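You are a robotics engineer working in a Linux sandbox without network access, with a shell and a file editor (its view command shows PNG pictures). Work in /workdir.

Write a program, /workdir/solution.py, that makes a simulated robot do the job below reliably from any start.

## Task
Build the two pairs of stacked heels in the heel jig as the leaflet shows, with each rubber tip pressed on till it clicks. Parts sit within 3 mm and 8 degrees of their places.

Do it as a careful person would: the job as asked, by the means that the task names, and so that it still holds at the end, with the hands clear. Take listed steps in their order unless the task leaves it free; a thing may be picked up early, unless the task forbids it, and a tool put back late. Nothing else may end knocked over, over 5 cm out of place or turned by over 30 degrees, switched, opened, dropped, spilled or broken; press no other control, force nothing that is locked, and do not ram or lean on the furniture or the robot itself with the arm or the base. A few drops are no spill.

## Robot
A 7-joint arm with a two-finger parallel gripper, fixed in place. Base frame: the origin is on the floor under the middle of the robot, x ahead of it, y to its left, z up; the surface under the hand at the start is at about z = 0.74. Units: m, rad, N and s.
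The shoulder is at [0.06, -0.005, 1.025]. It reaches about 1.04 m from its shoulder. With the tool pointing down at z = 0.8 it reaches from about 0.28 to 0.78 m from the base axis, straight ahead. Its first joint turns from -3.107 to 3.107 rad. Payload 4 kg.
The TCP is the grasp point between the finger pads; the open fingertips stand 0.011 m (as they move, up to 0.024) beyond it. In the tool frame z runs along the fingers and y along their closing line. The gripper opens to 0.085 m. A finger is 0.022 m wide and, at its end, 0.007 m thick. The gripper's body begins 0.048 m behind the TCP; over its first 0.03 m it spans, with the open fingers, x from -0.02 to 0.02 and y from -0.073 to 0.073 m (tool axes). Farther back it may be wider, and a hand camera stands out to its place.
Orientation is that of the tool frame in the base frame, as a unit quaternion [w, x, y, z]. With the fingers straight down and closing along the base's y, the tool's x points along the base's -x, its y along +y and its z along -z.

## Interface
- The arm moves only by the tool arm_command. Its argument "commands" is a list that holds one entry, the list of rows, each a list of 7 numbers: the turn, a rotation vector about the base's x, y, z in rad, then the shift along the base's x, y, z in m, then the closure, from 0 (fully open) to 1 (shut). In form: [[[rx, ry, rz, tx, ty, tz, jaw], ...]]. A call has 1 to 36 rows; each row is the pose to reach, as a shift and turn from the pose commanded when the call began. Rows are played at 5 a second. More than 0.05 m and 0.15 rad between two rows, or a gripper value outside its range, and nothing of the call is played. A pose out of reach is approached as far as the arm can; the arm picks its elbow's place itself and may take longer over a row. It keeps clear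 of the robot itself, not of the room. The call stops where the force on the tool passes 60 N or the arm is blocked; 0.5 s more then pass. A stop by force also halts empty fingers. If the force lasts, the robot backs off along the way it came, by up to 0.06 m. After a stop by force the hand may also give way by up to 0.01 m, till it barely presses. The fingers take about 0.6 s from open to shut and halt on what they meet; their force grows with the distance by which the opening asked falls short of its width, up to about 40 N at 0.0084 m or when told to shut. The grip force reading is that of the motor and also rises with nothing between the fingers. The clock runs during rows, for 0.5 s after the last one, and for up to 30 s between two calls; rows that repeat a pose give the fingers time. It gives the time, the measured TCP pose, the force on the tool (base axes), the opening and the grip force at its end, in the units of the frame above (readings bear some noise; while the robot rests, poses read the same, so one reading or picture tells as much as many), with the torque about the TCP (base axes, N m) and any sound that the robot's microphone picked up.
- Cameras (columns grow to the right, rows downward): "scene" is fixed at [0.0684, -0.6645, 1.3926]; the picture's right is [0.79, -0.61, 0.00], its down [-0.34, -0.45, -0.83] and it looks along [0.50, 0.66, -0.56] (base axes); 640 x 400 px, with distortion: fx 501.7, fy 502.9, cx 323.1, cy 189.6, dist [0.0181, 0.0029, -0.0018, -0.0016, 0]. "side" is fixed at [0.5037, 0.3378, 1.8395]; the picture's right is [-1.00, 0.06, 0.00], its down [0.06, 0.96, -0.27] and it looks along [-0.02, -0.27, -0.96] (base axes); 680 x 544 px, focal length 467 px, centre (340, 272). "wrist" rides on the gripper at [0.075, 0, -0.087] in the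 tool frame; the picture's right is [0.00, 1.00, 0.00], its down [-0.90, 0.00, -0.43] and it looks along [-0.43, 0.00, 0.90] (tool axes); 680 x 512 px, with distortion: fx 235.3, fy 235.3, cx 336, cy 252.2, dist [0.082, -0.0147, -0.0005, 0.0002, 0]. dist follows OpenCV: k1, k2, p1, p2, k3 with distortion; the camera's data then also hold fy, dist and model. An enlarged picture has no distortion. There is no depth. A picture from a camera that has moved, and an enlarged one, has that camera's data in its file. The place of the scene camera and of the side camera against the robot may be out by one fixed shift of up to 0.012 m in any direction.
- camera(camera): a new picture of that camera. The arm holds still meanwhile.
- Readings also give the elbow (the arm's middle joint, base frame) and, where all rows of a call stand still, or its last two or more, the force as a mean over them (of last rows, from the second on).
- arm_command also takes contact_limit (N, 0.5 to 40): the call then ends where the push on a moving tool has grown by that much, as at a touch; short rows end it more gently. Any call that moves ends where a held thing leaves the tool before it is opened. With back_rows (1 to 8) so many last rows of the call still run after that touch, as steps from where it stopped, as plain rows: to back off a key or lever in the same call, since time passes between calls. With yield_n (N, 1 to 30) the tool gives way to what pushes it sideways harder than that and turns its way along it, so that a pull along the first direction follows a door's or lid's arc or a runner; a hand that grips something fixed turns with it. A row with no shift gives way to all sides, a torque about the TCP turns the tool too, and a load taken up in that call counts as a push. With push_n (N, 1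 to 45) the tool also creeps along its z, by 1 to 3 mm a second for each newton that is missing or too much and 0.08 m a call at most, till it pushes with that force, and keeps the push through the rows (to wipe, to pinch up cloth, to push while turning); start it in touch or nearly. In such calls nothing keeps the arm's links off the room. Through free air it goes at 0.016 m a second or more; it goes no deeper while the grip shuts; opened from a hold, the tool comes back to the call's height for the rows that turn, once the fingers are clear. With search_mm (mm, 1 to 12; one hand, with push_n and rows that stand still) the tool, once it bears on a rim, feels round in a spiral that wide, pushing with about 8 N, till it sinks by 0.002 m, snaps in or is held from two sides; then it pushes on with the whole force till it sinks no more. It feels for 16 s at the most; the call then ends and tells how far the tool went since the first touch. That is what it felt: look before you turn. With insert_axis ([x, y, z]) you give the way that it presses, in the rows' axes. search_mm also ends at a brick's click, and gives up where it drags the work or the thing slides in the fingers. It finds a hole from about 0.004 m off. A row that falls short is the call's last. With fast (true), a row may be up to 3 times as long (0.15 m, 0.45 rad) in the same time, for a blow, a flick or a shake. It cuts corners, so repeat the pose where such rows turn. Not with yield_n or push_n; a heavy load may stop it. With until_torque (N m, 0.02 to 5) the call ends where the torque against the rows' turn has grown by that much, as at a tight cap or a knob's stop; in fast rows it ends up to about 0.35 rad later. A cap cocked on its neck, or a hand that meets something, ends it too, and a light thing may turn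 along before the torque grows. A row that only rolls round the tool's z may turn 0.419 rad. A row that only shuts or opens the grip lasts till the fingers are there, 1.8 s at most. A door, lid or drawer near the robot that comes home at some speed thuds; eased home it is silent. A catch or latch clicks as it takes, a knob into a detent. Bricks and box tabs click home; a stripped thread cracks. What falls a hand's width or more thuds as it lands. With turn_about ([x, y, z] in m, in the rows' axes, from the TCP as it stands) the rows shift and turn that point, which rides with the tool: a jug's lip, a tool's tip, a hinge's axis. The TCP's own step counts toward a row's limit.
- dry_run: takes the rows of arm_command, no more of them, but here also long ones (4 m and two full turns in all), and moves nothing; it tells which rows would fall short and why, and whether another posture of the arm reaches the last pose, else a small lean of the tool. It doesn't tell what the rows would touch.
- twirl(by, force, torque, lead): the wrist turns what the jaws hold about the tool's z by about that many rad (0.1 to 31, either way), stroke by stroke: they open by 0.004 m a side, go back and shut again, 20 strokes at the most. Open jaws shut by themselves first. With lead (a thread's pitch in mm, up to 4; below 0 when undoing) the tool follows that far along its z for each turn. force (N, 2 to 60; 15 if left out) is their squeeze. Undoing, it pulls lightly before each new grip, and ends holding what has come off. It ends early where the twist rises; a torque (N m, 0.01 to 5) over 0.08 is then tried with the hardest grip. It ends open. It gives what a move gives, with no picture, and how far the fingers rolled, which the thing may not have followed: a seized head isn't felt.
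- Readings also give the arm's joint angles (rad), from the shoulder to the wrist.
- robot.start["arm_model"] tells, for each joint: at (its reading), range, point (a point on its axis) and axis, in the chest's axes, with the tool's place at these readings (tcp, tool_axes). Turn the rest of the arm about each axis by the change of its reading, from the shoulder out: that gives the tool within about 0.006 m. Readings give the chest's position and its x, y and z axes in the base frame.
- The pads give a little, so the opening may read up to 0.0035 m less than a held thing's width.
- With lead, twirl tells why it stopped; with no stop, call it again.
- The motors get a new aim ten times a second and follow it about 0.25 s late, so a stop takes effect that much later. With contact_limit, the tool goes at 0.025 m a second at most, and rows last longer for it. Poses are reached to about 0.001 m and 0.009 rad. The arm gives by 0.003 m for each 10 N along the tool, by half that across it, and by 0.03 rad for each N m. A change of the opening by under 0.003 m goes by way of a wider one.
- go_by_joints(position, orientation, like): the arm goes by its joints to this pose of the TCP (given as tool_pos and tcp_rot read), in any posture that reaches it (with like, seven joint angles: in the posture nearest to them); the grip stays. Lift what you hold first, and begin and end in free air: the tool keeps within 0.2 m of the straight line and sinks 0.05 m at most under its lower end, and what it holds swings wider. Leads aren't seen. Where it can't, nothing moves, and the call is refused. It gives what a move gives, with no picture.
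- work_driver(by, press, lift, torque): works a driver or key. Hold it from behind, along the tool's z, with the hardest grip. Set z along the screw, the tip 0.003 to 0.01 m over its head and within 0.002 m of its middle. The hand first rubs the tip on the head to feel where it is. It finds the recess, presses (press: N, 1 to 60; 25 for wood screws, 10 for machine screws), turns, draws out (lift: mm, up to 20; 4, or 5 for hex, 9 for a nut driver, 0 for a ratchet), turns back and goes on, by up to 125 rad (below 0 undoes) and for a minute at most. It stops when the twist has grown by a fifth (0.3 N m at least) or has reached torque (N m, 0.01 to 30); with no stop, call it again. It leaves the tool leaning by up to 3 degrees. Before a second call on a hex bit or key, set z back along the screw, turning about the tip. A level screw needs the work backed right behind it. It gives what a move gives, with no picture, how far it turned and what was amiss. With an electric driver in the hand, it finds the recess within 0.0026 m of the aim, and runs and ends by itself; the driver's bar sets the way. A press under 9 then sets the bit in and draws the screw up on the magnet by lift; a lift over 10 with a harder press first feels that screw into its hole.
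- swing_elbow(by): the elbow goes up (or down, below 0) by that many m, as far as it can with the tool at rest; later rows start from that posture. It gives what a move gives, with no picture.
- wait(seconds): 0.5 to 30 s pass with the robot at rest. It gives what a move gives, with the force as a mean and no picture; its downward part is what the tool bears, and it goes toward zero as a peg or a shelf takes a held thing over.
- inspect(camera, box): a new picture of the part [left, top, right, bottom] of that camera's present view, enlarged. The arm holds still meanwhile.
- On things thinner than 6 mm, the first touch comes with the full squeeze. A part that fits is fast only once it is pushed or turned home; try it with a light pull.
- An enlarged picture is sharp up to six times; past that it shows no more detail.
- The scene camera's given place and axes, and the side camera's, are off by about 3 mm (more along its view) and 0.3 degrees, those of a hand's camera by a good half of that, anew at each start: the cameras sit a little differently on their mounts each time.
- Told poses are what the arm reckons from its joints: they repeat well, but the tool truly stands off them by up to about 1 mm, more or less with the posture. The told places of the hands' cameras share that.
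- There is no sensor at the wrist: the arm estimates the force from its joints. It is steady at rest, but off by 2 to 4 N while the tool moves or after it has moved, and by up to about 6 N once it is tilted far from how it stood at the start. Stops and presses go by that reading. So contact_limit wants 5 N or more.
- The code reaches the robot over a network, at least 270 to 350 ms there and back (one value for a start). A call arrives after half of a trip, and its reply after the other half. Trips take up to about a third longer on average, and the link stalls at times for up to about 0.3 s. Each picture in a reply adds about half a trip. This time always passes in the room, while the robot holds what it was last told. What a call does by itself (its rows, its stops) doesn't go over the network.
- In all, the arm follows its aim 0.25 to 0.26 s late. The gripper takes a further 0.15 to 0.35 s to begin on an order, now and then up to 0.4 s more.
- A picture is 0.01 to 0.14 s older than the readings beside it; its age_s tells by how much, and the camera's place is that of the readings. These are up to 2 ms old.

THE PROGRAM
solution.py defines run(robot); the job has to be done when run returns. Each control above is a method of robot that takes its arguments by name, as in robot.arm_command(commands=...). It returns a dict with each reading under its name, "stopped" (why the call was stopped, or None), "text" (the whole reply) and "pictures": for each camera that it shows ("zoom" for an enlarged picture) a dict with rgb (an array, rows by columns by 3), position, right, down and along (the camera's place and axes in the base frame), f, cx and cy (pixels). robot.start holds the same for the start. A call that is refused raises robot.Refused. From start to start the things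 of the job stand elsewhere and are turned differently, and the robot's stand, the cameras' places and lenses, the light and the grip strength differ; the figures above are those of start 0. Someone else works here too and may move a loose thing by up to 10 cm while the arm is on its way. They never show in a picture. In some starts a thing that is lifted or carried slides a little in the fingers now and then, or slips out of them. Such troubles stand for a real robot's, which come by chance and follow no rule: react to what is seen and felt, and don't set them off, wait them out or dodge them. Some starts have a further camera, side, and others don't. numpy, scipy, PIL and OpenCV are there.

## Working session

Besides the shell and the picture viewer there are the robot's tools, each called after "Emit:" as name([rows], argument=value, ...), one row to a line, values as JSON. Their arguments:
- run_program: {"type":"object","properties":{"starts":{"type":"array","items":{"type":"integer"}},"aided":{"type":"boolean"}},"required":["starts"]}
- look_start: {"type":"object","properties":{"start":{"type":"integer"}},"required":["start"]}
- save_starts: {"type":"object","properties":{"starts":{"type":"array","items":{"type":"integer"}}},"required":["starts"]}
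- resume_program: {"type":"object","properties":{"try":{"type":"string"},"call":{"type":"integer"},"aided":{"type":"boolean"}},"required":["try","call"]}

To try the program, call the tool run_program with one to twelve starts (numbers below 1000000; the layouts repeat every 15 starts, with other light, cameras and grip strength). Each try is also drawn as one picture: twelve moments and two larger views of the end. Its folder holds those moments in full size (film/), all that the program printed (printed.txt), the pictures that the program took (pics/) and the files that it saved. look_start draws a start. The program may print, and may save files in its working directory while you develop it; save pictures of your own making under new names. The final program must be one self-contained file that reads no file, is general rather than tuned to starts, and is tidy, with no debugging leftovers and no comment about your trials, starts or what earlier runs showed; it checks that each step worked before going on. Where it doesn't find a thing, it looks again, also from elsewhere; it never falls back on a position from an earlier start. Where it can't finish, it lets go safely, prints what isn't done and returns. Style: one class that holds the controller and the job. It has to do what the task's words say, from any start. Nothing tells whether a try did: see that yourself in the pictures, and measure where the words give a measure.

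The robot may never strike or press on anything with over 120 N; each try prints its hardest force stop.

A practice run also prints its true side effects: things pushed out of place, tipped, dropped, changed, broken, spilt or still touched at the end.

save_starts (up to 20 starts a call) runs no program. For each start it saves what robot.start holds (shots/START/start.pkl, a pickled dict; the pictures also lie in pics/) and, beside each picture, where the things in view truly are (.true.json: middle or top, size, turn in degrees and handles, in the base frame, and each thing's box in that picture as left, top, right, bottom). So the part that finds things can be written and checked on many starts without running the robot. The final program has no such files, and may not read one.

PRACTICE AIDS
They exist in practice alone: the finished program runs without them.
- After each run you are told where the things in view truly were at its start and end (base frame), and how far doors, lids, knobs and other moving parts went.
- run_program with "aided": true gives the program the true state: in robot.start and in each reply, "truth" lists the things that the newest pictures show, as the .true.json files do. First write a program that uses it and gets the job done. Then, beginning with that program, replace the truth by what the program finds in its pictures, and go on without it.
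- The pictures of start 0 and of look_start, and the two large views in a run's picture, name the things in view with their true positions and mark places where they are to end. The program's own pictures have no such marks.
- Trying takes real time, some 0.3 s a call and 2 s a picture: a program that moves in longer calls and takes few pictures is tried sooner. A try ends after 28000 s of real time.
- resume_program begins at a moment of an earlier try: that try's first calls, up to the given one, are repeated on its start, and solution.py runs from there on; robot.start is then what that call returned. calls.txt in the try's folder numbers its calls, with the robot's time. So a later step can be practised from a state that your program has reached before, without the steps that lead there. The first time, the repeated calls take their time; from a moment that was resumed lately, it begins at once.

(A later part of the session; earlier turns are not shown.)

```bash
cd /workdir && ls -la . src tools runs | head -100 && wc -l src/*.py && sed -n 1,330p src/main.py
```

```text
.:
total 84
drwxr-xr-x  9 agent agent  4096 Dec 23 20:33 .
drwxr-xr-x 22 root  root   4096 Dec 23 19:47 ..
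drwxr-xr-x  2 agent agent  4096 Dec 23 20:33 __pycache__
drwxr-xr-x  2 agent agent  4096 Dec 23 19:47 pics
drwxr-xr-x 26 agent agent  4096 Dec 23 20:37 runs
drwxr-xr-x 17 agent agent  4096 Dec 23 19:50 shots
-rw-r--r--  1 agent agent 47347 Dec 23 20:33 solution.py
drwxr-xr-x  2 agent agent  4096 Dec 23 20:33 src
drwxr-xr-x  3 agent agent  4096 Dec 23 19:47 start0
drwxr-xr-x  2 agent agent  4096 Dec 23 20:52 tools

runs:
total 104
drwxr-xr-x 26 agent agent 4096 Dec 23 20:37 .
drwxr-xr-x  9 agent agent 4096 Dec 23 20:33 ..
drwxr-xr-x  4 agent agent 4096 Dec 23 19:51 002_start0
drwxr-xr-x  3 agent agent 4096 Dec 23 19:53 003_start4
drwxr-xr-x  4 agent agent 4096 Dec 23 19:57 004_start0
drwxr-xr-x  4 agent agent 4096 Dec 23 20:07 005_start0
drwxr-xr-x  4 agent agent 4096 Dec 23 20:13 006_start0
drwxr-xr-x  4 agent agent 4096 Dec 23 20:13 006_start1
drwxr-xr-x  4 agent agent 4096 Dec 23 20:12 006_start2
drwxr-xr-x  4 agent agent 4096 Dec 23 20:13 006_start3
drwxr-xr-x  4 agent agent 4096 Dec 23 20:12 006_start4
drwxr-xr-x  4 agent agent 4096 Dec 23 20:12 006_start5
drwxr-xr-x  4 agent agent 4096 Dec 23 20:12 006_start6
drwxr-xr-x  4 agent agent 4096 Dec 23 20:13 006_start7
drwxr-xr-x  4 agent agent 4096 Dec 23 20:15 007_start10
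drwxr-xr-x  4 agent agent 4096 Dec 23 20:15 007_start11
drwxr-xr-x  4 agent agent 4096 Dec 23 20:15 007_start12
drwxr-xr-x  4 agent agent 4096 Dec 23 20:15 007_start13
drwxr-xr-x  4 agent agent 4096 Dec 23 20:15 007_start14
drwxr-xr-x  4 agent agent 4096 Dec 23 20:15 007_start7
drwxr-xr-x  4 agent agent 4096 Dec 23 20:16 007_start8
drwxr-xr-x  4 agent agent 4096 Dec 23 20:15 007_start9
drwxr-xr-x  4 agent agent 4096 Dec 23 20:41 008_start0
drwxr-xr-x  4 agent agent 4096 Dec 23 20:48 008_start1
drwxr-xr-x  4 agent agent 4096 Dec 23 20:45 008_start2
drwxr-xr-x  4 agent agent 4096 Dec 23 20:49 008_start3

src:
total 76
drwxr-xr-x 2 agent agent  4096 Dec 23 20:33 .
drwxr-xr-x 9 agent agent  4096 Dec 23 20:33 ..
-rw-r--r-- 1 agent agent  3864 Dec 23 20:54 dev.py
-rw-r--r-- 1 agent agent 47120 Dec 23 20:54 main.py
-rw-r--r-- 1 agent agent 12489 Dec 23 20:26 vis.py

tools:
total 40
drwxr-xr-x 2 agent agent 4096 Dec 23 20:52 .
drwxr-xr-x 9 agent agent 4096 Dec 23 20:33 ..
-rw-r--r-- 1 agent agent 4601 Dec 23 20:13 base.py
-rw-r--r-- 1 agent agent  171 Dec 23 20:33 build.sh
-rw-r--r-- 1 agent agent  350 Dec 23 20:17 data.py
-rw-r--r-- 1 agent agent 2613 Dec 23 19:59 geo.py
-rw-r--r-- 1 agent agent  763 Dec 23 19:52 mont.py
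-rw-r--r-- 1 agent agent  982 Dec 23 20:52 moves.py
-rw-r--r-- 1 agent agent 1361 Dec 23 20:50 replay.py
   74 src/dev.py
  900 src/main.py
  278 src/vis.py
 1252 total
"""Builds the two pairs of stacked heels in the heel jig, step by step as the leaflet shows.

Everything is found with the wrist camera by laying edge models of the parts, the jig and the
leaflet over its pictures. A tool pose is [x, y, z, yaw, lean about tool x, lean about tool y],
where yaw is the direction of the hand's camera side.
"""
from types import SimpleNamespace as Record

import cv2
import numpy as np
from scipy.spatial.transform import Rotation

MM = 0.001
UP = np.array([0.0, 0.0, 1.0])
RISE = np.array([0.0, 0.0, 1.0, 0.0, 0.0, 0.0])
DOWNWARD = np.diag([1.0, -1.0, -1.0])
TABLE_HEIGHT = 0.74
FULL_OPENING = 0.0852
CAMERA_PLACE = np.array([0.075, 0.0, -0.087])
WIDE_BOX, CLEAR_BOX, CLOSE_BOX = [0, 0, 680, 512], [150, 0, 530, 286], [176, 110, 496, 351]


# ---------------------------------------------------------------- geometry

def turn(vector):
    return Rotation.from_rotvec(vector).as_matrix()


def spin(angle):
    return turn(angle * UP)


def unit(v):
    return v / np.maximum(np.linalg.norm(v, axis=-1, keepdims=True), 1e-12)


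def wrap(angle):
    return (angle + np.pi) % (2 * np.pi) - np.pi


def heading(axes):
    return np.arctan2(axes[1, 0], axes[0, 0])


def grid(*ranges):
    return np.stack(np.meshgrid(*ranges, indexing="ij"), -1).reshape(-1, len(ranges))


def span(half, step):
    return np.arange(-round(half / step), round(half / step) + 1) * step


def placed(thing, points):
    """Points of a thing's own frame, in the frame that it stands in."""
    return points @ thing.axes.T + thing.origin


def local(thing, points):
    return (points - thing.origin) @ thing.axes


def tool_frame(pose):
    return Record(axes=spin(pose[3]) @ DOWNWARD @ turn([pose[4], pose[5], 0]), origin=pose[:3])


def tool_pose(axes, origin, near):
    """The pose of a tool frame, with its yaw within half a turn of near."""
    _, _, z, w = Rotation.from_matrix(DOWNWARD @ axes).as_quat()
    yaw = near + wrap(-2 * np.arctan2(z, w) - near)
    return np.r_[origin, yaw, Rotation.from_matrix((spin(yaw) @ DOWNWARD).T @ axes).as_rotvec()[:2]]


def trace(poses, step):
    """The way through poses, cut into steps short enough for one row each."""
    way = []
    for a, b in zip(poses, poses[1:]):
        d = b - a
        count = int(np.ceil(max(np.linalg.norm(d[:3]) / step, np.linalg.norm(d[3:]) / 0.13, 0.5)))
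        way += [a + d * k / count for k in range(1, count + 1)]
    return way


def finger_reach(opening):
    """How far the fingertips stand beyond the TCP; they swing on a link of 57.5 mm."""
    return np.sqrt(0.0575 ** 2 - (opening / 2 - 0.0057) ** 2) - 0.0332


def hand_boxes(opening):
    """Low and high corners of boxes round the hand (tool frame). The first eight are the fingers."""
    tip, h = finger_reach(opening), opening / 2
    finger = [(0.011, h, h + 0.008, tip - 0.008, tip), (0.012, h, h + 0.014, tip - 0.04, tip - 0.007),
              (0.02, max(h - 0.02, 0), h + 0.033, tip - 0.07, tip - 0.038), (0.02, 0, 0.072, -0.105, tip - 0.065)]
    boxes = [((-x, s * a, low), (x, s * b, high)) for s in (-1, 1) for x, a, b, low, high in finger]
    boxes += [((-0.04, -0.045, -0.2), (0.04, 0.045, -0.065)), ((-0.055, -0.02, -0.14), (0, 0.02, -0.075)),
              ((0, -0.022, -0.13), (0.1, 0.022, -0.08)), ((0, -0.045, -0.2), (0.08, 0.045, -0.135)),
              ((-0.05, -0.05, -0.36), (0.05, 0.05, -0.2))]
    return np.sort(boxes, axis=1)


def corners(boxes):
    return np.where(grid(*[[False, True]] * 3), boxes[:, None, 1], boxes[:, None, 0])


# ---------------------------------------------------------------- the things of the job

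def d_outline(half, flat, rear, z, corner=4.0):
    """Points and anticlockwise tangents round a D whose flat side faces +y. Sizes are in mm."""
    side = np.linspace(rear + half, flat - corner, 7)
    arc = np.linspace(np.pi, 2 * np.pi, 21)[1:-1]
    points = ([(half, y) for y in side] + [(x, flat) for x in np.linspace(1, -1, 12) * (half - corner)]
              + [(-half, y) for y in side[::-1]] + [(half * np.cos(a), rear + half + half * np.sin(a)) for a in arc])
    tangents = [(0, 1)] * 7 + [(-1, 0)] * 12 + [(0, -1)] * 7 + [(-np.sin(a), np.cos(a)) for a in arc]
    return np.c_[points, np.full(len(points), z)] * MM, np.c_[tangents, np.zeros(len(points))]


def part_form(name, foot, top, height, marks=(), pins=(), grip=1.7):
    """A part in its own frame, whose origin is on the underside between the pins or holes. Sizes are in mm.

    marks are (x, y, tangent) along edges on the top face, darker to their left;
    grip is the fingertips' height on the part.
    """
    low, tangents = d_outline(*foot, 0)
    high, _ = d_outline(*top, height - 0.3)
    marks = np.array([(x * MM, y * MM, height * MM, *along, 0) for x, y, along in marks]).reshape(-1, 6)
    body = np.r_[low, (low + high) / 2, high, high * [0.5, 0.5, 1], np.reshape(pins, (-1, 3)) * MM]
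    return Record(name=name, foot=low, top=high, tangents=tangents, marks=marks, body=body, height=height * MM,
                  grip=grip * MM, middle=np.array([0, (foot[1] + foot[2]) / 2 * MM, 0]))


HOLES = [(x + 2.96 * np.cos(a), 2.96 * np.sin(a), (-np.sin(a), np.cos(a)))
         for x in (-10, 10) for a in np.arange(12) * np.pi / 6]
TREAD = ([(x, 13.7 - 7.02 * rib + 1.6 * side, (side, 0)) for rib in range(5) for side in (-1, 1) for x in (-8, 8)]
         + [(side * half, 13.7 - 7.02 * rib, (0, -side)) for rib, half in enumerate((17, 17, 17, 15)) for side in (-1, 1)])
CORE = part_form("core", (27, 24, -32), (23.5, 22, -27), 32, pins=grid([-12, 12], [-2, 2], [40, 48, 55]), grip=16)
LOWER = part_form("lift", (23.5, 22, -27), (22.26, 20.95, -25.6), 9, HOLES)
UPPER = part_form("lift", (22.5, 21.4, -25.6), (21.4, 20.6, -23.9), 9, HOLES)
TIP = part_form("tip", (21.5, 20.9, -24.2), (20.7, 20.3, -23), 9, TREAD)

# The leaflet's steps, with the colours for the pockets from left to right.
STEPS = [("red", "red", "black", "black"), ("cream", "cream", "orange", "orange"),
         ("brown", "brown", "grey", "grey"), ("rubber",) * 4]
FORMS = dict(red=CORE, black=CORE, cream=LOWER, orange=LOWER, brown=UPPER, grey=UPPER, rubber=TIP)
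# Log colour against the table: brightness, red over green, green over blue.
TINTS = dict(red=(-0.82, 0.85, -0.13), black=(-1.0, -0.02, -0.08), cream=(-0.06, 0.07, 0.15), orange=(-0.54, 0.42, 0.5),
             brown=(-0.9, 0.32, 0.18), grey=(-0.3, 0.0, -0.03), rubber=(-1.18, 0.0, -0.06))

# The jig's frame lies on the table under its middle, with y toward the leaflet.
PLATE = np.array([[-179, -44, 0], [179, 36, 12]]) * MM
POCKETS = grid(span(1.5, 0.5)[::2] * 84.2, [0], [12]) * MM
RIM_POINTS, RIM_TANGENTS = d_outline(32.14, 29.12, -37.12, 7.2, corner=9)
RIM_POINTS, RIM_TANGENTS = (POCKETS[:, None] + RIM_POINTS).reshape(-1, 3), np.tile(RIM_TANGENTS, (4, 1))
JIG_BODY = np.r_[RIM_POINTS, grid(np.linspace(*PLATE[:, 0], 73), np.linspace(*PLATE[:, 1], 9), [0.005, 0.012])]

# The leaflet's frame lies on the table under the middle of its lower edge. It leans back.
SHEET = np.array([[1, 0, 0], [0, np.sin(np.radians(18)), np.cos(np.radians(18))]])
SHEET_BODY = np.r_[grid(span(0.21, 0.01), np.linspace(0, 0.297, 31)) @ SHEET,
                   [p for p in grid([-0.21, 0.21], np.arange(0, 0.19, 0.01), np.arange(0, 0.29, 0.01))
                    if abs(p[1] - 0.092) < 0.092 * (1 - p[2] / 0.283)]]
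PRINTED_LINES = [(grid(span(0.19, 0.01), [0.0075, 0.136, 0.265]), SHEET[0]),
                 (grid([-0.202, -0.101, 0.202], np.arange(0.015, 0.26, 0.008)), SHEET[1]),
                 (grid([0.0, 0.101], np.arange(0.14, 0.26, 0.008)), SHEET[1]),
                 (grid([0.051], np.arange(0.015, 0.13, 0.008)), SHEET[1])]


# ---------------------------------------------------------------- pictures

def make_view(picture, mount):
    u, _, vt = np.linalg.svd([picture["right"], picture["down"], picture["along"]])
    log = np.log(picture["rgb"].astype(np.float32) + 12)
    free = np.zeros(log.shape[:2], np.float32)
    free[4:-4, 4:-4] = 1
    smooth = cv2.GaussianBlur(log, (0, 0), 1.0)
    bright = smooth[smooth.min(2) >= np.percentile(smooth.min(2), 75)]
    view = Record(told=(np.array(picture["position"]), u @ vt), focal=picture["f"], log=log, smooth=smooth, free=free,
                  centre=np.array([picture["cx"], picture["cy"]]), table=np.median(bright, axis=0))
    return mounted(view, mount)


def mounted(view, mount):
    """The view with the camera shifted and turned on its mount."""
    eye, axes = view.told
    return Record(**{**vars(view), "eye": eye + mount[:3] @ axes, "axes": turn(mount[3:]).T @ axes})


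def project(view, points):
    v = (points - view.eye) @ view.axes.T
    return v[..., :2] / np.maximum(v[..., 2:], 0.005) * view.focal + view.centre


def without(view, bodies):
    """The view with what these convex bodies cover marked as hidden."""
    free = view.free.copy()
    for body in bodies:
        cv2.fillConvexPoly(free, cv2.convexHull(project(view, body).clip(-9999, 9999).astype(np.int32)), 0)
    return Record(**{**vars(view), "free": free})


def sample(image, pixels):
    rows = pixels.reshape(-1, pixels.shape[-2], 2).astype(np.float32)
    return cv2.remap(image, rows, None, cv2.INTER_LINEAR).reshape(pixels.shape[:-1] + image.shape[2:])


def shown(view, points):
    return sample(view.free, project(view, points)) > 0.5


def normals(view, points, tangents):
    """Pixels of edge points, and their outward normals in the picture."""
    pixels = project(view, points)
    along = unit(project(view, points + 1e-4 * tangents) - pixels)
    return pixels, along[..., ::-1] * [-1, 1]


def edge_fields(view, distance):
    """A soft and a sharp map of the doubled edge direction; its length is near 1 on a clear edge."""
    blur = max(0.6 * MM * view.focal / distance, 1.0)
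    image = cv2.GaussianBlur(view.log, (0, 0), blur)
    gx, gy = (cv2.Sobel(image, cv2.CV_32F, *d, scale=np.hypot(blur, 0.8) * 0.31) for d in ((1, 0), (0, 1)))
    xx, yy, xy = (gx * gx).sum(2), (gy * gy).sum(2), (gx * gy).sum(2)
    sharp = np.dstack([xx - yy, 2 * xy]) * (view.free / (xx + yy + 0.022))[..., None]
    return cv2.GaussianBlur(sharp, (0, 0), 1.5 * blur), sharp


def agreement(field, pixels, normal):
    values = sample(field, pixels)
    return values[..., 0] * (normal[..., 0] ** 2 - normal[..., 1] ** 2) + values[..., 1] * 2 * normal.prod(-1)


def nearest_edges(image, pixels, normal, sign, reach):
    """Offset (px) and strength of the edge along each normal. A sign of 1 asks for a darker inside."""
    steps = np.arange(-np.ceil(reach) - 1, np.ceil(reach) + 1.1, 0.5)
    line = pixels[:, None] + steps[:, None] * normal[:, None]
    profile = sum(sample(image, line + k * normal[:, None, ::-1] * [1, -1]) for k in (-1.5, 0, 1.5)) / 3
    slope = profile[:, 2:] - profile[:, :-2]
    size = np.linalg.norm(slope, axis=2) * (slope.sum(2) * sign[:, None] >= 0)
    before, here, after, steps = size[:, :-2], size[:, 1:-1], size[:, 2:], steps[2:-2]
    peaks = np.where((here >= before) & (here >= after), here, 0)
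    best = np.arange(len(pixels)), np.argmax(peaks * np.exp(-(steps / reach) ** 2), 1)
    shift = (before - after)[best] / np.minimum((before + after - 2 * here)[best], -1e-9) / 4
    return steps[best[1]] + np.clip(shift, -0.5, 0.5), peaks[best]


def fit_edges(model, start, spread, reaches):
    """Adjusts parameters till model(x), a list of (view, points, tangents, signs), lies on the pictures' edges.

    spread is how far each may stray from start; reaches are the search distances of the rounds, in mm.
    Gives the parameters and the share of the points in view that lie on an edge.
    """
    x, spread = np.array(start, float), np.array(spread)
    for reach in reaches:
        found = []
        for view, points, tangents, sign in model(x):
            limit = max(reach * MM * view.focal / np.median(abs((points - view.eye) @ view.axes[2])), 1.5)
            pixels, normal = normals(view, points, tangents)
            offset, size = nearest_edges(view.smooth, pixels, normal, sign, limit)
            found.append(np.c_[pixels + offset[:, None] * normal, normal / max(limit / 4, 0.5),
                               size ** 2 / (size ** 2 + 0.03 ** 2), shown(view, points)])
        found = np.concatenate(found)
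        weight = found[:, 4] * found[:, 5]

        def misses(x):
            pixels = np.concatenate([project(view, points) for view, points, _, _ in model(x)])
            return ((pixels - found[:, :2]) * found[:, 2:4]).sum(1)

        miss, step = misses(x), np.zeros(len(x))
        slopes = np.array([(misses(x + d) - miss) * 1e3 for d in np.diag(spread) * 1e-3])
        for _ in range(5):
            weighted = slopes * weight / (1 + (miss + step @ slopes) ** 2)
            step = -np.linalg.solve(weighted @ slopes.T + np.eye(len(x)), weighted @ miss + (x - start) / spread)
        x += step * spread
    return x, (weight * (abs(misses(x)) < 2)).sum() / max(found[:, 5].sum(), 1)


def visible_edges(form, eye):
    """Points, tangents and signs of the edges of a part that show from eye (in the part's frame)."""
    side = (np.cross(form.tangents, form.top - form.foot) * unit(eye - form.foot)).sum(1)
    foot, top = side > 0, (side <= 0) | (side > 2 * MM)
    return (np.r_[form.foot[foot], form.top[top], form.marks[:, :3]],
            np.r_[form.tangents[foot], form.tangents[top], form.marks[:, 3:]],
            np.r_[np.zeros(foot.sum() + top.sum()), np.ones(len(form.marks))])


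def search(view, field, form, middles, attitudes):
    """The part that suits the picture best among all these places and attitudes."""
    best, centre = Record(score=-np.inf), middles.mean(0)
    for axes in attitudes:
        points, tangents, _ = visible_edges(form, (view.eye - centre) @ axes)
        points = (points - form.middle) @ axes.T
        _, normal = normals(view, points + centre, tangents @ axes.T)
        scores = agreement(field, project(view, middles[:, None] + points), normal).mean(1)
        if scores.max() > best.score:
            best = Record(form=form, axes=axes, origin=middles[scores.argmax()] - axes @ form.middle,
                          score=scores.max())
    return best


def settle(view, part, spread, reaches=(1.5, 1.0, 1.0, 0.7)):
    """The part fitted closely to the picture. spread: shifts along and turns about its own axes."""
    points, tangents, sign = visible_edges(part.form, local(part, view.eye))

    def moved(x):
        return Record(**{**vars(part), "axes": part.axes @ turn(x[3:]), "origin": placed(part, x[:3])})

    def model(x):
        return [(view, placed(moved(x), points), tangents @ moved(x).axes.T, sign)]

    x, share = fit_edges(model, np.zeros(6), spread, reaches)
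    return Record(**{**vars(moved(x)), "share": share})


def round_spots(view, field, z):
    """Places at height z that are ringed by edges at about a part's radius."""
    step = 2 * MM
    rough = grid(np.arange(0.1, 1.1, 0.02), span(0.9, 0.02), [z])
    rough = rough[shown(view, rough)]
    if len(rough) < 2:
        return np.zeros((0, 3))
    xs, ys = (np.arange(rough[:, i].min() - 0.03, rough[:, i].max() + 0.03, step) for i in (0, 1))
    points = grid(xs, ys, [z]).reshape(len(xs), len(ys), 3)
    ring = (grid(span(0.03, step), span(0.03, step)) @ [1, 1j]).reshape(31, 31)
    total = 0
    for angle in np.arange(8) * np.pi / 8:
        strength = np.maximum(agreement(field, *normals(view, points, spin(angle)[:, 1])), 0) ** 2
        sector = np.exp(-((abs(ring) - 0.024) / 0.005) ** 4) * (abs(wrap(2 * (np.angle(ring) - angle))) <= np.pi / 8)
        total = total + np.sqrt(np.maximum(cv2.filter2D(strength, -1, sector / sector.sum()), 0)) / 8
    total = cv2.GaussianBlur(total, (0, 0), 1.5)
    return points[(total >= cv2.dilate(total, np.ones((15, 15)))) & (total > 0.19) & shown(view, points)]


def lying_part(view, fields, form, spot):
```

```bash
cd /workdir && sed -n 330,640p src/main.py
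```

```text
def lying_part(view, fields, form, spot):
    """The best flat-lying part of this form near spot."""
    rough = search(view, fields[0], form, spot + grid(span(0.016, 0.002), span(0.016, 0.002), [0]),
                   [spin(a) for a in np.arange(40) * np.pi / 20])
    near = placed(rough, form.middle) + grid(span(0.0024, 0.0006), span(0.0024, 0.0006), [0])
    return search(view, fields[1], form, near, [spin(a) @ rough.axes for a in span(0.15, 0.03)])


def match(view, field, part):
    """How well the part's edges that are in view agree with the picture, up to 1."""
    points, tangents, _ = visible_edges(part.form, local(part, view.eye))
    points = placed(part, points)
    scores = agreement(field, *normals(view, points, tangents @ part.axes.T))
    return scores.sum() / max(shown(view, points).sum(), 0.8 * len(points))


def tint(view, points):
    """Brightness, red over green and green over blue at these points, against the table's."""
    r, g, b = np.moveaxis(sample(view.smooth, project(view, points)) - view.table, -1, 0)
    return np.stack([(r + g + b) / 3, r - g, g - b], -1)


def colour_of(view, part, names):
    """The nearest of these colours to that of the part's top face."""
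    seen = np.median(tint(view, placed(part, part.form.top * [0.8, 0.8, 1])), axis=0)
    return min(names, key=lambda name: np.linalg.norm((seen - TINTS[name]) * [0.25, 1, 1]))


def same(a, b, distance=0.006):
    return (a.colour == b.colour and np.linalg.norm(a.origin - b.origin) < distance
            and np.linalg.norm(a.axes - b.axes) < 0.25)


def green_plate(view, z):
    """Rough place and yaw of the jig's green plate on a table at height z."""
    step = 3 * MM
    xs, ys = np.arange(0.15, 1.1, step), span(0.6, step)
    points = grid(xs, ys, [z + PLATE[1, 2]]).reshape(len(xs), len(ys), 3)
    green = np.clip((sample(view.smooth, project(view, points)) @ [-0.5, 1, -0.5] - 0.09) / 0.06, 0, 1)
    window = grid(span(0.12, step), span(0.21, step), [0]).reshape(81, 141, 3)
    best = (-np.inf, None)
    for yaw in span(0.3, 0.02) - np.pi / 2:
        beyond = np.maximum(PLATE[0] - window @ spin(yaw), window @ spin(yaw) - PLATE[1])[..., :2].max(-1)
        pattern = (beyond < 0) - 1.0 * ((beyond >= 0) & (beyond < 0.015))
        scores = cv2.filter2D(green * shown(view, points), -1, pattern, borderType=cv2.BORDER_CONSTANT)
        if scores.max() > best[0]:
            best = scores.max(), np.r_[points.reshape(-1, 3)[scores.argmax(), :2], z, yaw]
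    return best[1]


def fit_rims(views, start, spread, reaches):
    """Fits the jig's place and yaw and the camera's mount (ten numbers) to the pockets' bright rims."""
    def model(x):
        axes = spin(x[3])
        return [(mounted(view, x[4:]), RIM_POINTS @ axes.T + x[:3], RIM_TANGENTS @ axes.T, -np.ones(len(RIM_POINTS)))
                for view in views]
    return fit_edges(model, start, spread, reaches)


def leaflet_behind(view, jig):
    """The leaflet's frame, from the lines printed on it, and how well they match."""
    field = edge_fields(view, 0.4)[0]
    points = np.concatenate([line @ SHEET for line, _ in PRINTED_LINES])
    tangents = np.concatenate([np.tile(along, (len(line), 1)) for line, along in PRINTED_LINES])
    origins = placed(jig, grid(span(0.13, 0.003), np.arange(0.04, 0.16, 0.003), [0]))
    best = Record(score=-np.inf)
    for yaw in span(0.18, 0.015):
        axes = jig.axes @ spin(yaw)
        _, normal = normals(view, points @ axes.T + origins.mean(0), tangents @ axes.T)
        scores = agreement(field, project(view, origins[:, None] + points @ axes.T), normal).mean(1)
        if scores.max() > best.score:
            best = Record(axes=axes, origin=origins[scores.argmax()], score=scores.max())
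    return best


def long_edge(views, jig, nearest, farthest):
    """Where the clearest edge along the table lies between two distances from the jig (its y)."""
    depths = np.arange(nearest, farthest, 0.001)
    along = np.r_[np.arange(-0.5, -0.27, 0.005), np.arange(0.27, 0.5, 0.005)]
    points = placed(jig, grid(depths, along, [0])[:, [1, 0, 2]]).reshape(len(depths), -1, 3)
    scores = sum(agreement(edge_fields(view, 0.3)[0], *normals(view, points, jig.axes[:, 0])) for view in views)
    return depths[scores.mean(1).argmax()]


# ---------------------------------------------------------------- the controller and the job

class HeelBuilder:
    """Drives the arm and builds the heels. A RuntimeError means that the present attempt has to be given up."""

    def __init__(self, robot):
        self.robot = robot
        model = robot.start["arm_model"]
        joints = np.array(model["point"])
        self.shoulder = joints[1] + robot.start["chest position"]
        self.arm_length = np.linalg.norm(joints[3] - joints[1]) + np.linalg.norm(joints[5] - joints[3])
        self.hand_length = np.linalg.norm(model["tcp"] - joints[5])
        self.mount = np.zeros(6)
        self.jig = self.leaflet = self.held = None
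        self.front = self.wall = None
        self.loose = []
        self.stacks = [[] for _ in POCKETS]
        self.jaw = 0.0
        self.clicked = False
        self.focus = None
        self.setbacks = 0
        self.random = np.random.default_rng(0)
        self.note(robot.start)

    # ------------------------------------------------------------ moving

    def note(self, reply):
        w, x, y, z = reply["tcp_rot"]
        self.tool = Record(axes=Rotation.from_quat([x, y, z, w]).as_matrix(), origin=np.array(reply["tool_pos"]))
        self.joints = np.array(reply["joint angles"])
        self.pose = tool_pose(self.tool.axes, self.tool.origin, self.joints[6] + self.bearing(self.tool.origin))
        self.opening = reply["grip_width"]
        self.clicked |= "snap" in str(reply.get("heard"))
        return reply

    def bearing(self, point):
        return np.arctan2(point[1] - self.shoulder[1], point[0] - self.shoulder[0])

    def play(self, way, **options):
        """Runs through the poses of way and gives the last reply; it ends early where a call is stopped."""
        base = self.tool
        for first in range(0, len(way), 23):
            frames = [tool_frame(pose) for pose in way[first:first + 23]]
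            rows = [[*Rotation.from_matrix(frame.axes @ base.axes.T).as_rotvec().tolist(),
                     *(frame.origin - base.origin).tolist(), float(self.jaw)] for frame in frames]
            reply = self.note(self.robot.arm_command(commands=[rows], **options))
            if reply["stopped"]:
                break
            base = frames[-1]
        return reply

    def move(self, *poses, step=0.035):
        """Moves through free air, pausing at each corner so as not to cut it."""
        way = []
        for a, b in zip([self.pose, *poses], poses):
            if not way or abs(b - a).max() > 0.002:
                way += trace([a, b], step) + [b]
        stopped = self.play(way)["stopped"]
        if stopped or np.linalg.norm(self.pose[:3] - poses[-1][:3]) > 0.02:
            raise RuntimeError(stopped or "the arm fell short of a pose")

    def feel(self, pose, limit):
        """Moves slowly toward pose and ends where the push has grown by limit."""
        return self.play(trace([self.pose, pose], 0.004), contact_limit=limit)

    def set_opening(self, opening):
        self.jaw = float(np.clip(1 - opening / FULL_OPENING, 0, 1))
        self.play([self.pose] * 3)

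    def take_posture(self, point, yaw, tilt):
        """Goes to a high pose in the posture that has the elbow on top and the last joint near its middle."""
        pose = np.r_[point, yaw, 0, tilt]
        x, y, z, w = Rotation.from_matrix(tool_frame(pose).axes).as_quat()
        like = [-self.bearing(point), 0.15, 0, 1.6, 0, 1.4 - tilt, yaw - self.bearing(point)]
        self.note(self.robot.go_by_joints(position=list(map(float, point)), orientation=[w, x, y, z],
                                          like=list(map(float, like))))

    # ------------------------------------------------------------ keeping clear

    def reachable(self, pose, spare=0.02):
        wrist = pose[:3] - self.hand_length * tool_frame(pose).axes[:, 2]
        return (0.255 < np.linalg.norm(wrist - self.shoulder) < self.arm_length - spare
                and abs(pose[3] - self.bearing(pose)) < 2.45 and np.hypot(*pose[:2]) > 0.31)

    def obstacles(self, leave_out=None):
        """Points on all that stands on the table, each with the room that it needs."""
        parts = [part for part in sum(self.stacks, self.loose) if part is not leave_out]
        small = np.concatenate([placed(self.jig, JIG_BODY)] + [placed(part, part.form.body) for part in parts])
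        return np.r_[np.c_[small, np.zeros(len(small))],
                     np.c_[placed(self.leaflet, SHEET_BODY), np.full(len(SHEET_BODY), 0.007)]]

    def clearance(self, poses, opening, obstacles, load=None):
        """The least gap between the hand, with what it holds, and the obstacles and the wall."""
        boxes = hand_boxes(opening)
        if load:
            body = placed(load, load.form.body)
            boxes = np.r_[boxes, [[body.min(0), body.max(0)]]]
        tips, least = corners(boxes).reshape(-1, 3), 0.03
        for pose in poses:
            frame = tool_frame(pose)
            hand = placed(frame, tips)
            near = obstacles[((obstacles[:, :3] > hand.min(0) - 0.04) & (obstacles[:, :3] < hand.max(0) + 0.04)).all(1)]
            points = local(frame, near[:, :3])[:, None]
            gaps = np.linalg.norm(np.maximum(np.maximum(boxes[:, 0] - points, points - boxes[:, 1]), 0), axis=2)
            _, back, height = local(self.jig, hand).T
            least = min(least, (gaps - near[:, 3:]).min(initial=1), self.wall - back.max())
            if least <= 0 or height[:8 * len(hand_boxes(opening))].min() < 0:
                return 0
        return least

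    def route(self, start, goal, opening, load=None):
        """Corners of a clear way: up, back from the leaflet, across, in and down. None if there is none.

        A load goes low and over as few things as it can, so that it comes to no harm should it slip.
        """
        obstacles, table, known = self.obstacles(), self.jig.origin[2], {}
        others = np.array([part.origin[:2] for part in self.loose] + [[0, 0]])

        def exits(pose, z):
            high = pose + RISE * max(z - pose[2], 0)
            ways = [[high, high]]
            for direction in (-self.jig.axes[:, 1], -spin(self.bearing(pose))[:, 0]):
                for distance in (0.04, 0.08, 0.11, 0.15, 0.2, 0.26):
                    ways.append([high, high + np.r_[distance * direction, 0, 0, 0]])
            return [way + [np.r_[way[1][:2], z, way[1][3:]]] for way in ways] if load else ways

        def cost(poses):
            way = np.array(poses)[:, :3]
            legs = np.linalg.norm(np.diff(way, axis=0), axis=1)
            if not load:
                return legs.sum() + way[:, 2].max()
            points = way[:-1] + np.linspace(0.03, 0.97, 16)[:, None, None] * np.diff(way, axis=0)
            x, y, z = local(self.jig, points).T
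            over_part = np.linalg.norm(points[..., None, :2] - others, axis=-1).min(-1).T < 0.045
            over_jig = (abs(x) < PLATE[1, 0] + 0.03) & (y > PLATE[0, 1] - 0.03)
            return legs @ (30 * z + 3 * over_part + 8 * over_jig + 20 * (y < self.front + 0.045)).mean(1)

        def clear(a, b):
            key = a.tobytes() + b.tobytes()
            if key not in known:
                way = trace([a, b], 0.015)
                known[key] = (all(self.reachable(pose, 0.01) for pose in way)
                              and self.clearance(way, opening, obstacles, load) > 0.004)
            return known[key]

        routes = [out + back[::-1] for z in table + np.array([0.045, 0.065, 0.09, 0.115, 0.16])[0 if load else 3:]
                  for out in exits(start, z) for back in exits(goal, z)]
        for poses in sorted(routes, key=cost):
            legs = sorted(zip(poses, poses[1:]), key=lambda leg: np.linalg.norm(leg[0] - leg[1]))
            if all(clear(a, b) for a, b in legs if abs(a - b).max() > 0):
                return poses + [goal]
        return None

    def travel(self, goal, opening=None):
        """Goes to goal by a clear way; an empty hand takes the given opening as it goes."""
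        poses = self.route(self.pose, goal, opening or self.opening, self.held)
        if poses is None:
            raise RuntimeError("there is no clear way for the hand")
        if opening:
            if poses[0][2] > self.pose[2] + 0.03:
                self.move(poses.pop(0))
            self.jaw = 1 - opening / FULL_OPENING
        self.move(*poses, step=0.03 if self.held else 0.04)

    # ------------------------------------------------------------ looking

    def picture(self, box):
        """A new picture from the wrist camera, in which the fingers are marked as hidden."""
        view = make_view(self.robot.inspect(camera="wrist", box=box)["pictures"]["zoom"], self.mount)
        view.whole = view.free
        return without(view, placed(self.tool, corners(hand_boxes(self.opening)[[0, 1, 2, 4, 5, 6]])))

    def look_at(self, point, distance=0.34):
        """Brings the camera over a point of the table, as upright as the reach allows, and takes a picture."""
        obstacles = self.obstacles()
        for slant in np.radians([0, 6, 12, -12, 20, 28, 36, 45]):
            for yaw in self.bearing(point) + np.array([0, 0.5, -0.5]):
                pose = np.r_[0, 0, 0, yaw, 0, slant + 0.1]
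                eye = point + distance * (np.cos(slant) * UP - np.sin(slant) * spin(yaw)[:, 0])
                pose[:3] = eye - tool_frame(pose).axes @ CAMERA_PLACE
                if (self.reachable(pose) and self.clearance([pose], self.opening, obstacles) > 0.015
                        and self.route(self.pose, pose, self.opening)):
                    self.travel(pose)
                    return self.picture(CLEAR_BOX)
        return None

    def find_jig(self):
        """Finds the jig and the leaflet from high up, looking from several places if need be."""
        for y, yaw, tilt in ((0, 0, 0.5), (0.12, 0, 0.4), (-0.12, 0, 0.4), (0, 0.5, 0.6), (0, -0.5, 0.6)):
            self.take_posture(np.array([0.46, y, 1.1]), yaw, tilt)
            view = self.picture(WIDE_BOX)
            for z in TABLE_HEIGHT + np.array([0, 0.02, -0.02, 0.04, -0.04]):
                x, share = fit_rims([view], np.r_[green_plate(view, z), self.mount],
                                    [0.01, 0.01, 0.005, 0.05] + [1e-6] * 6, (6, 4, 3, 2))
                if share > 0.8:
                    self.jig = Record(axes=spin(x[3]), origin=x[:3])
                    self.leaflet = leaflet_behind(view, self.jig)
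                    if self.leaflet.score > 0.12:
                        self.wall = local(self.jig, self.leaflet.origin)[1] + 0.1
                        return
        raise RuntimeError("the jig and its leaflet were not found")

    def calibrate(self):
        """Measures the jig and the camera's mount from both sides, and feels the height of a pocket's floor."""
        x, views = np.r_[self.jig.origin, heading(self.jig.axes), self.mount], []
        spread = np.array([0.01, 0.01, 0.003, 0.05] + [0.0015] * 3 + [0.003] * 3)
        for side in (1, -1):
            yaw = heading(self.jig.axes) + np.pi * (side < 0)
            for along, height in ((-0.11, 0.11), (-0.03, 0.14), (0.06, 0.12)):
                self.travel(np.r_[placed(self.jig, np.array([side * along, -0.01, height])), yaw, 0, 0])
                views.append(self.picture([190, 60, 482, 280]))
            x, share = fit_rims(views, np.r_[x[:4], self.mount], spread, (5, 4, 3, 2, 1, 1))
        above = np.r_[spin(x[3]) @ (POCKETS[1] + CORE.middle) + x[:3], yaw, 0, 0] + RISE * finger_reach(0.015)
        self.travel(above + RISE * 0.06, 0.015)
        self.move(above + RISE * 0.015)
        touched = self.feel(above - RISE * 0.015, 5)["stopped"]
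        x[2], spread[2] = self.pose[2] - finger_reach(self.opening) - POCKETS[1, 2], 1e-5
        self.move(above + RISE * 0.08)
        self.set_opening(FULL_OPENING)
        x, share = fit_rims(views, np.r_[x[:4], self.mount], spread * ([1] * 4 + [2] * 6), (5, 4, 3, 2, 1, 1, 0.7))
        if not touched or share < 0.7:
            raise RuntimeError("the jig could not be measured")
        self.jig, self.mount = Record(axes=spin(x[3]), origin=x[:3]), x[4:]

    def on_table(self, point):
        x, y, _ = local(self.jig, point)
        across, back, _ = local(self.leaflet, point)
```

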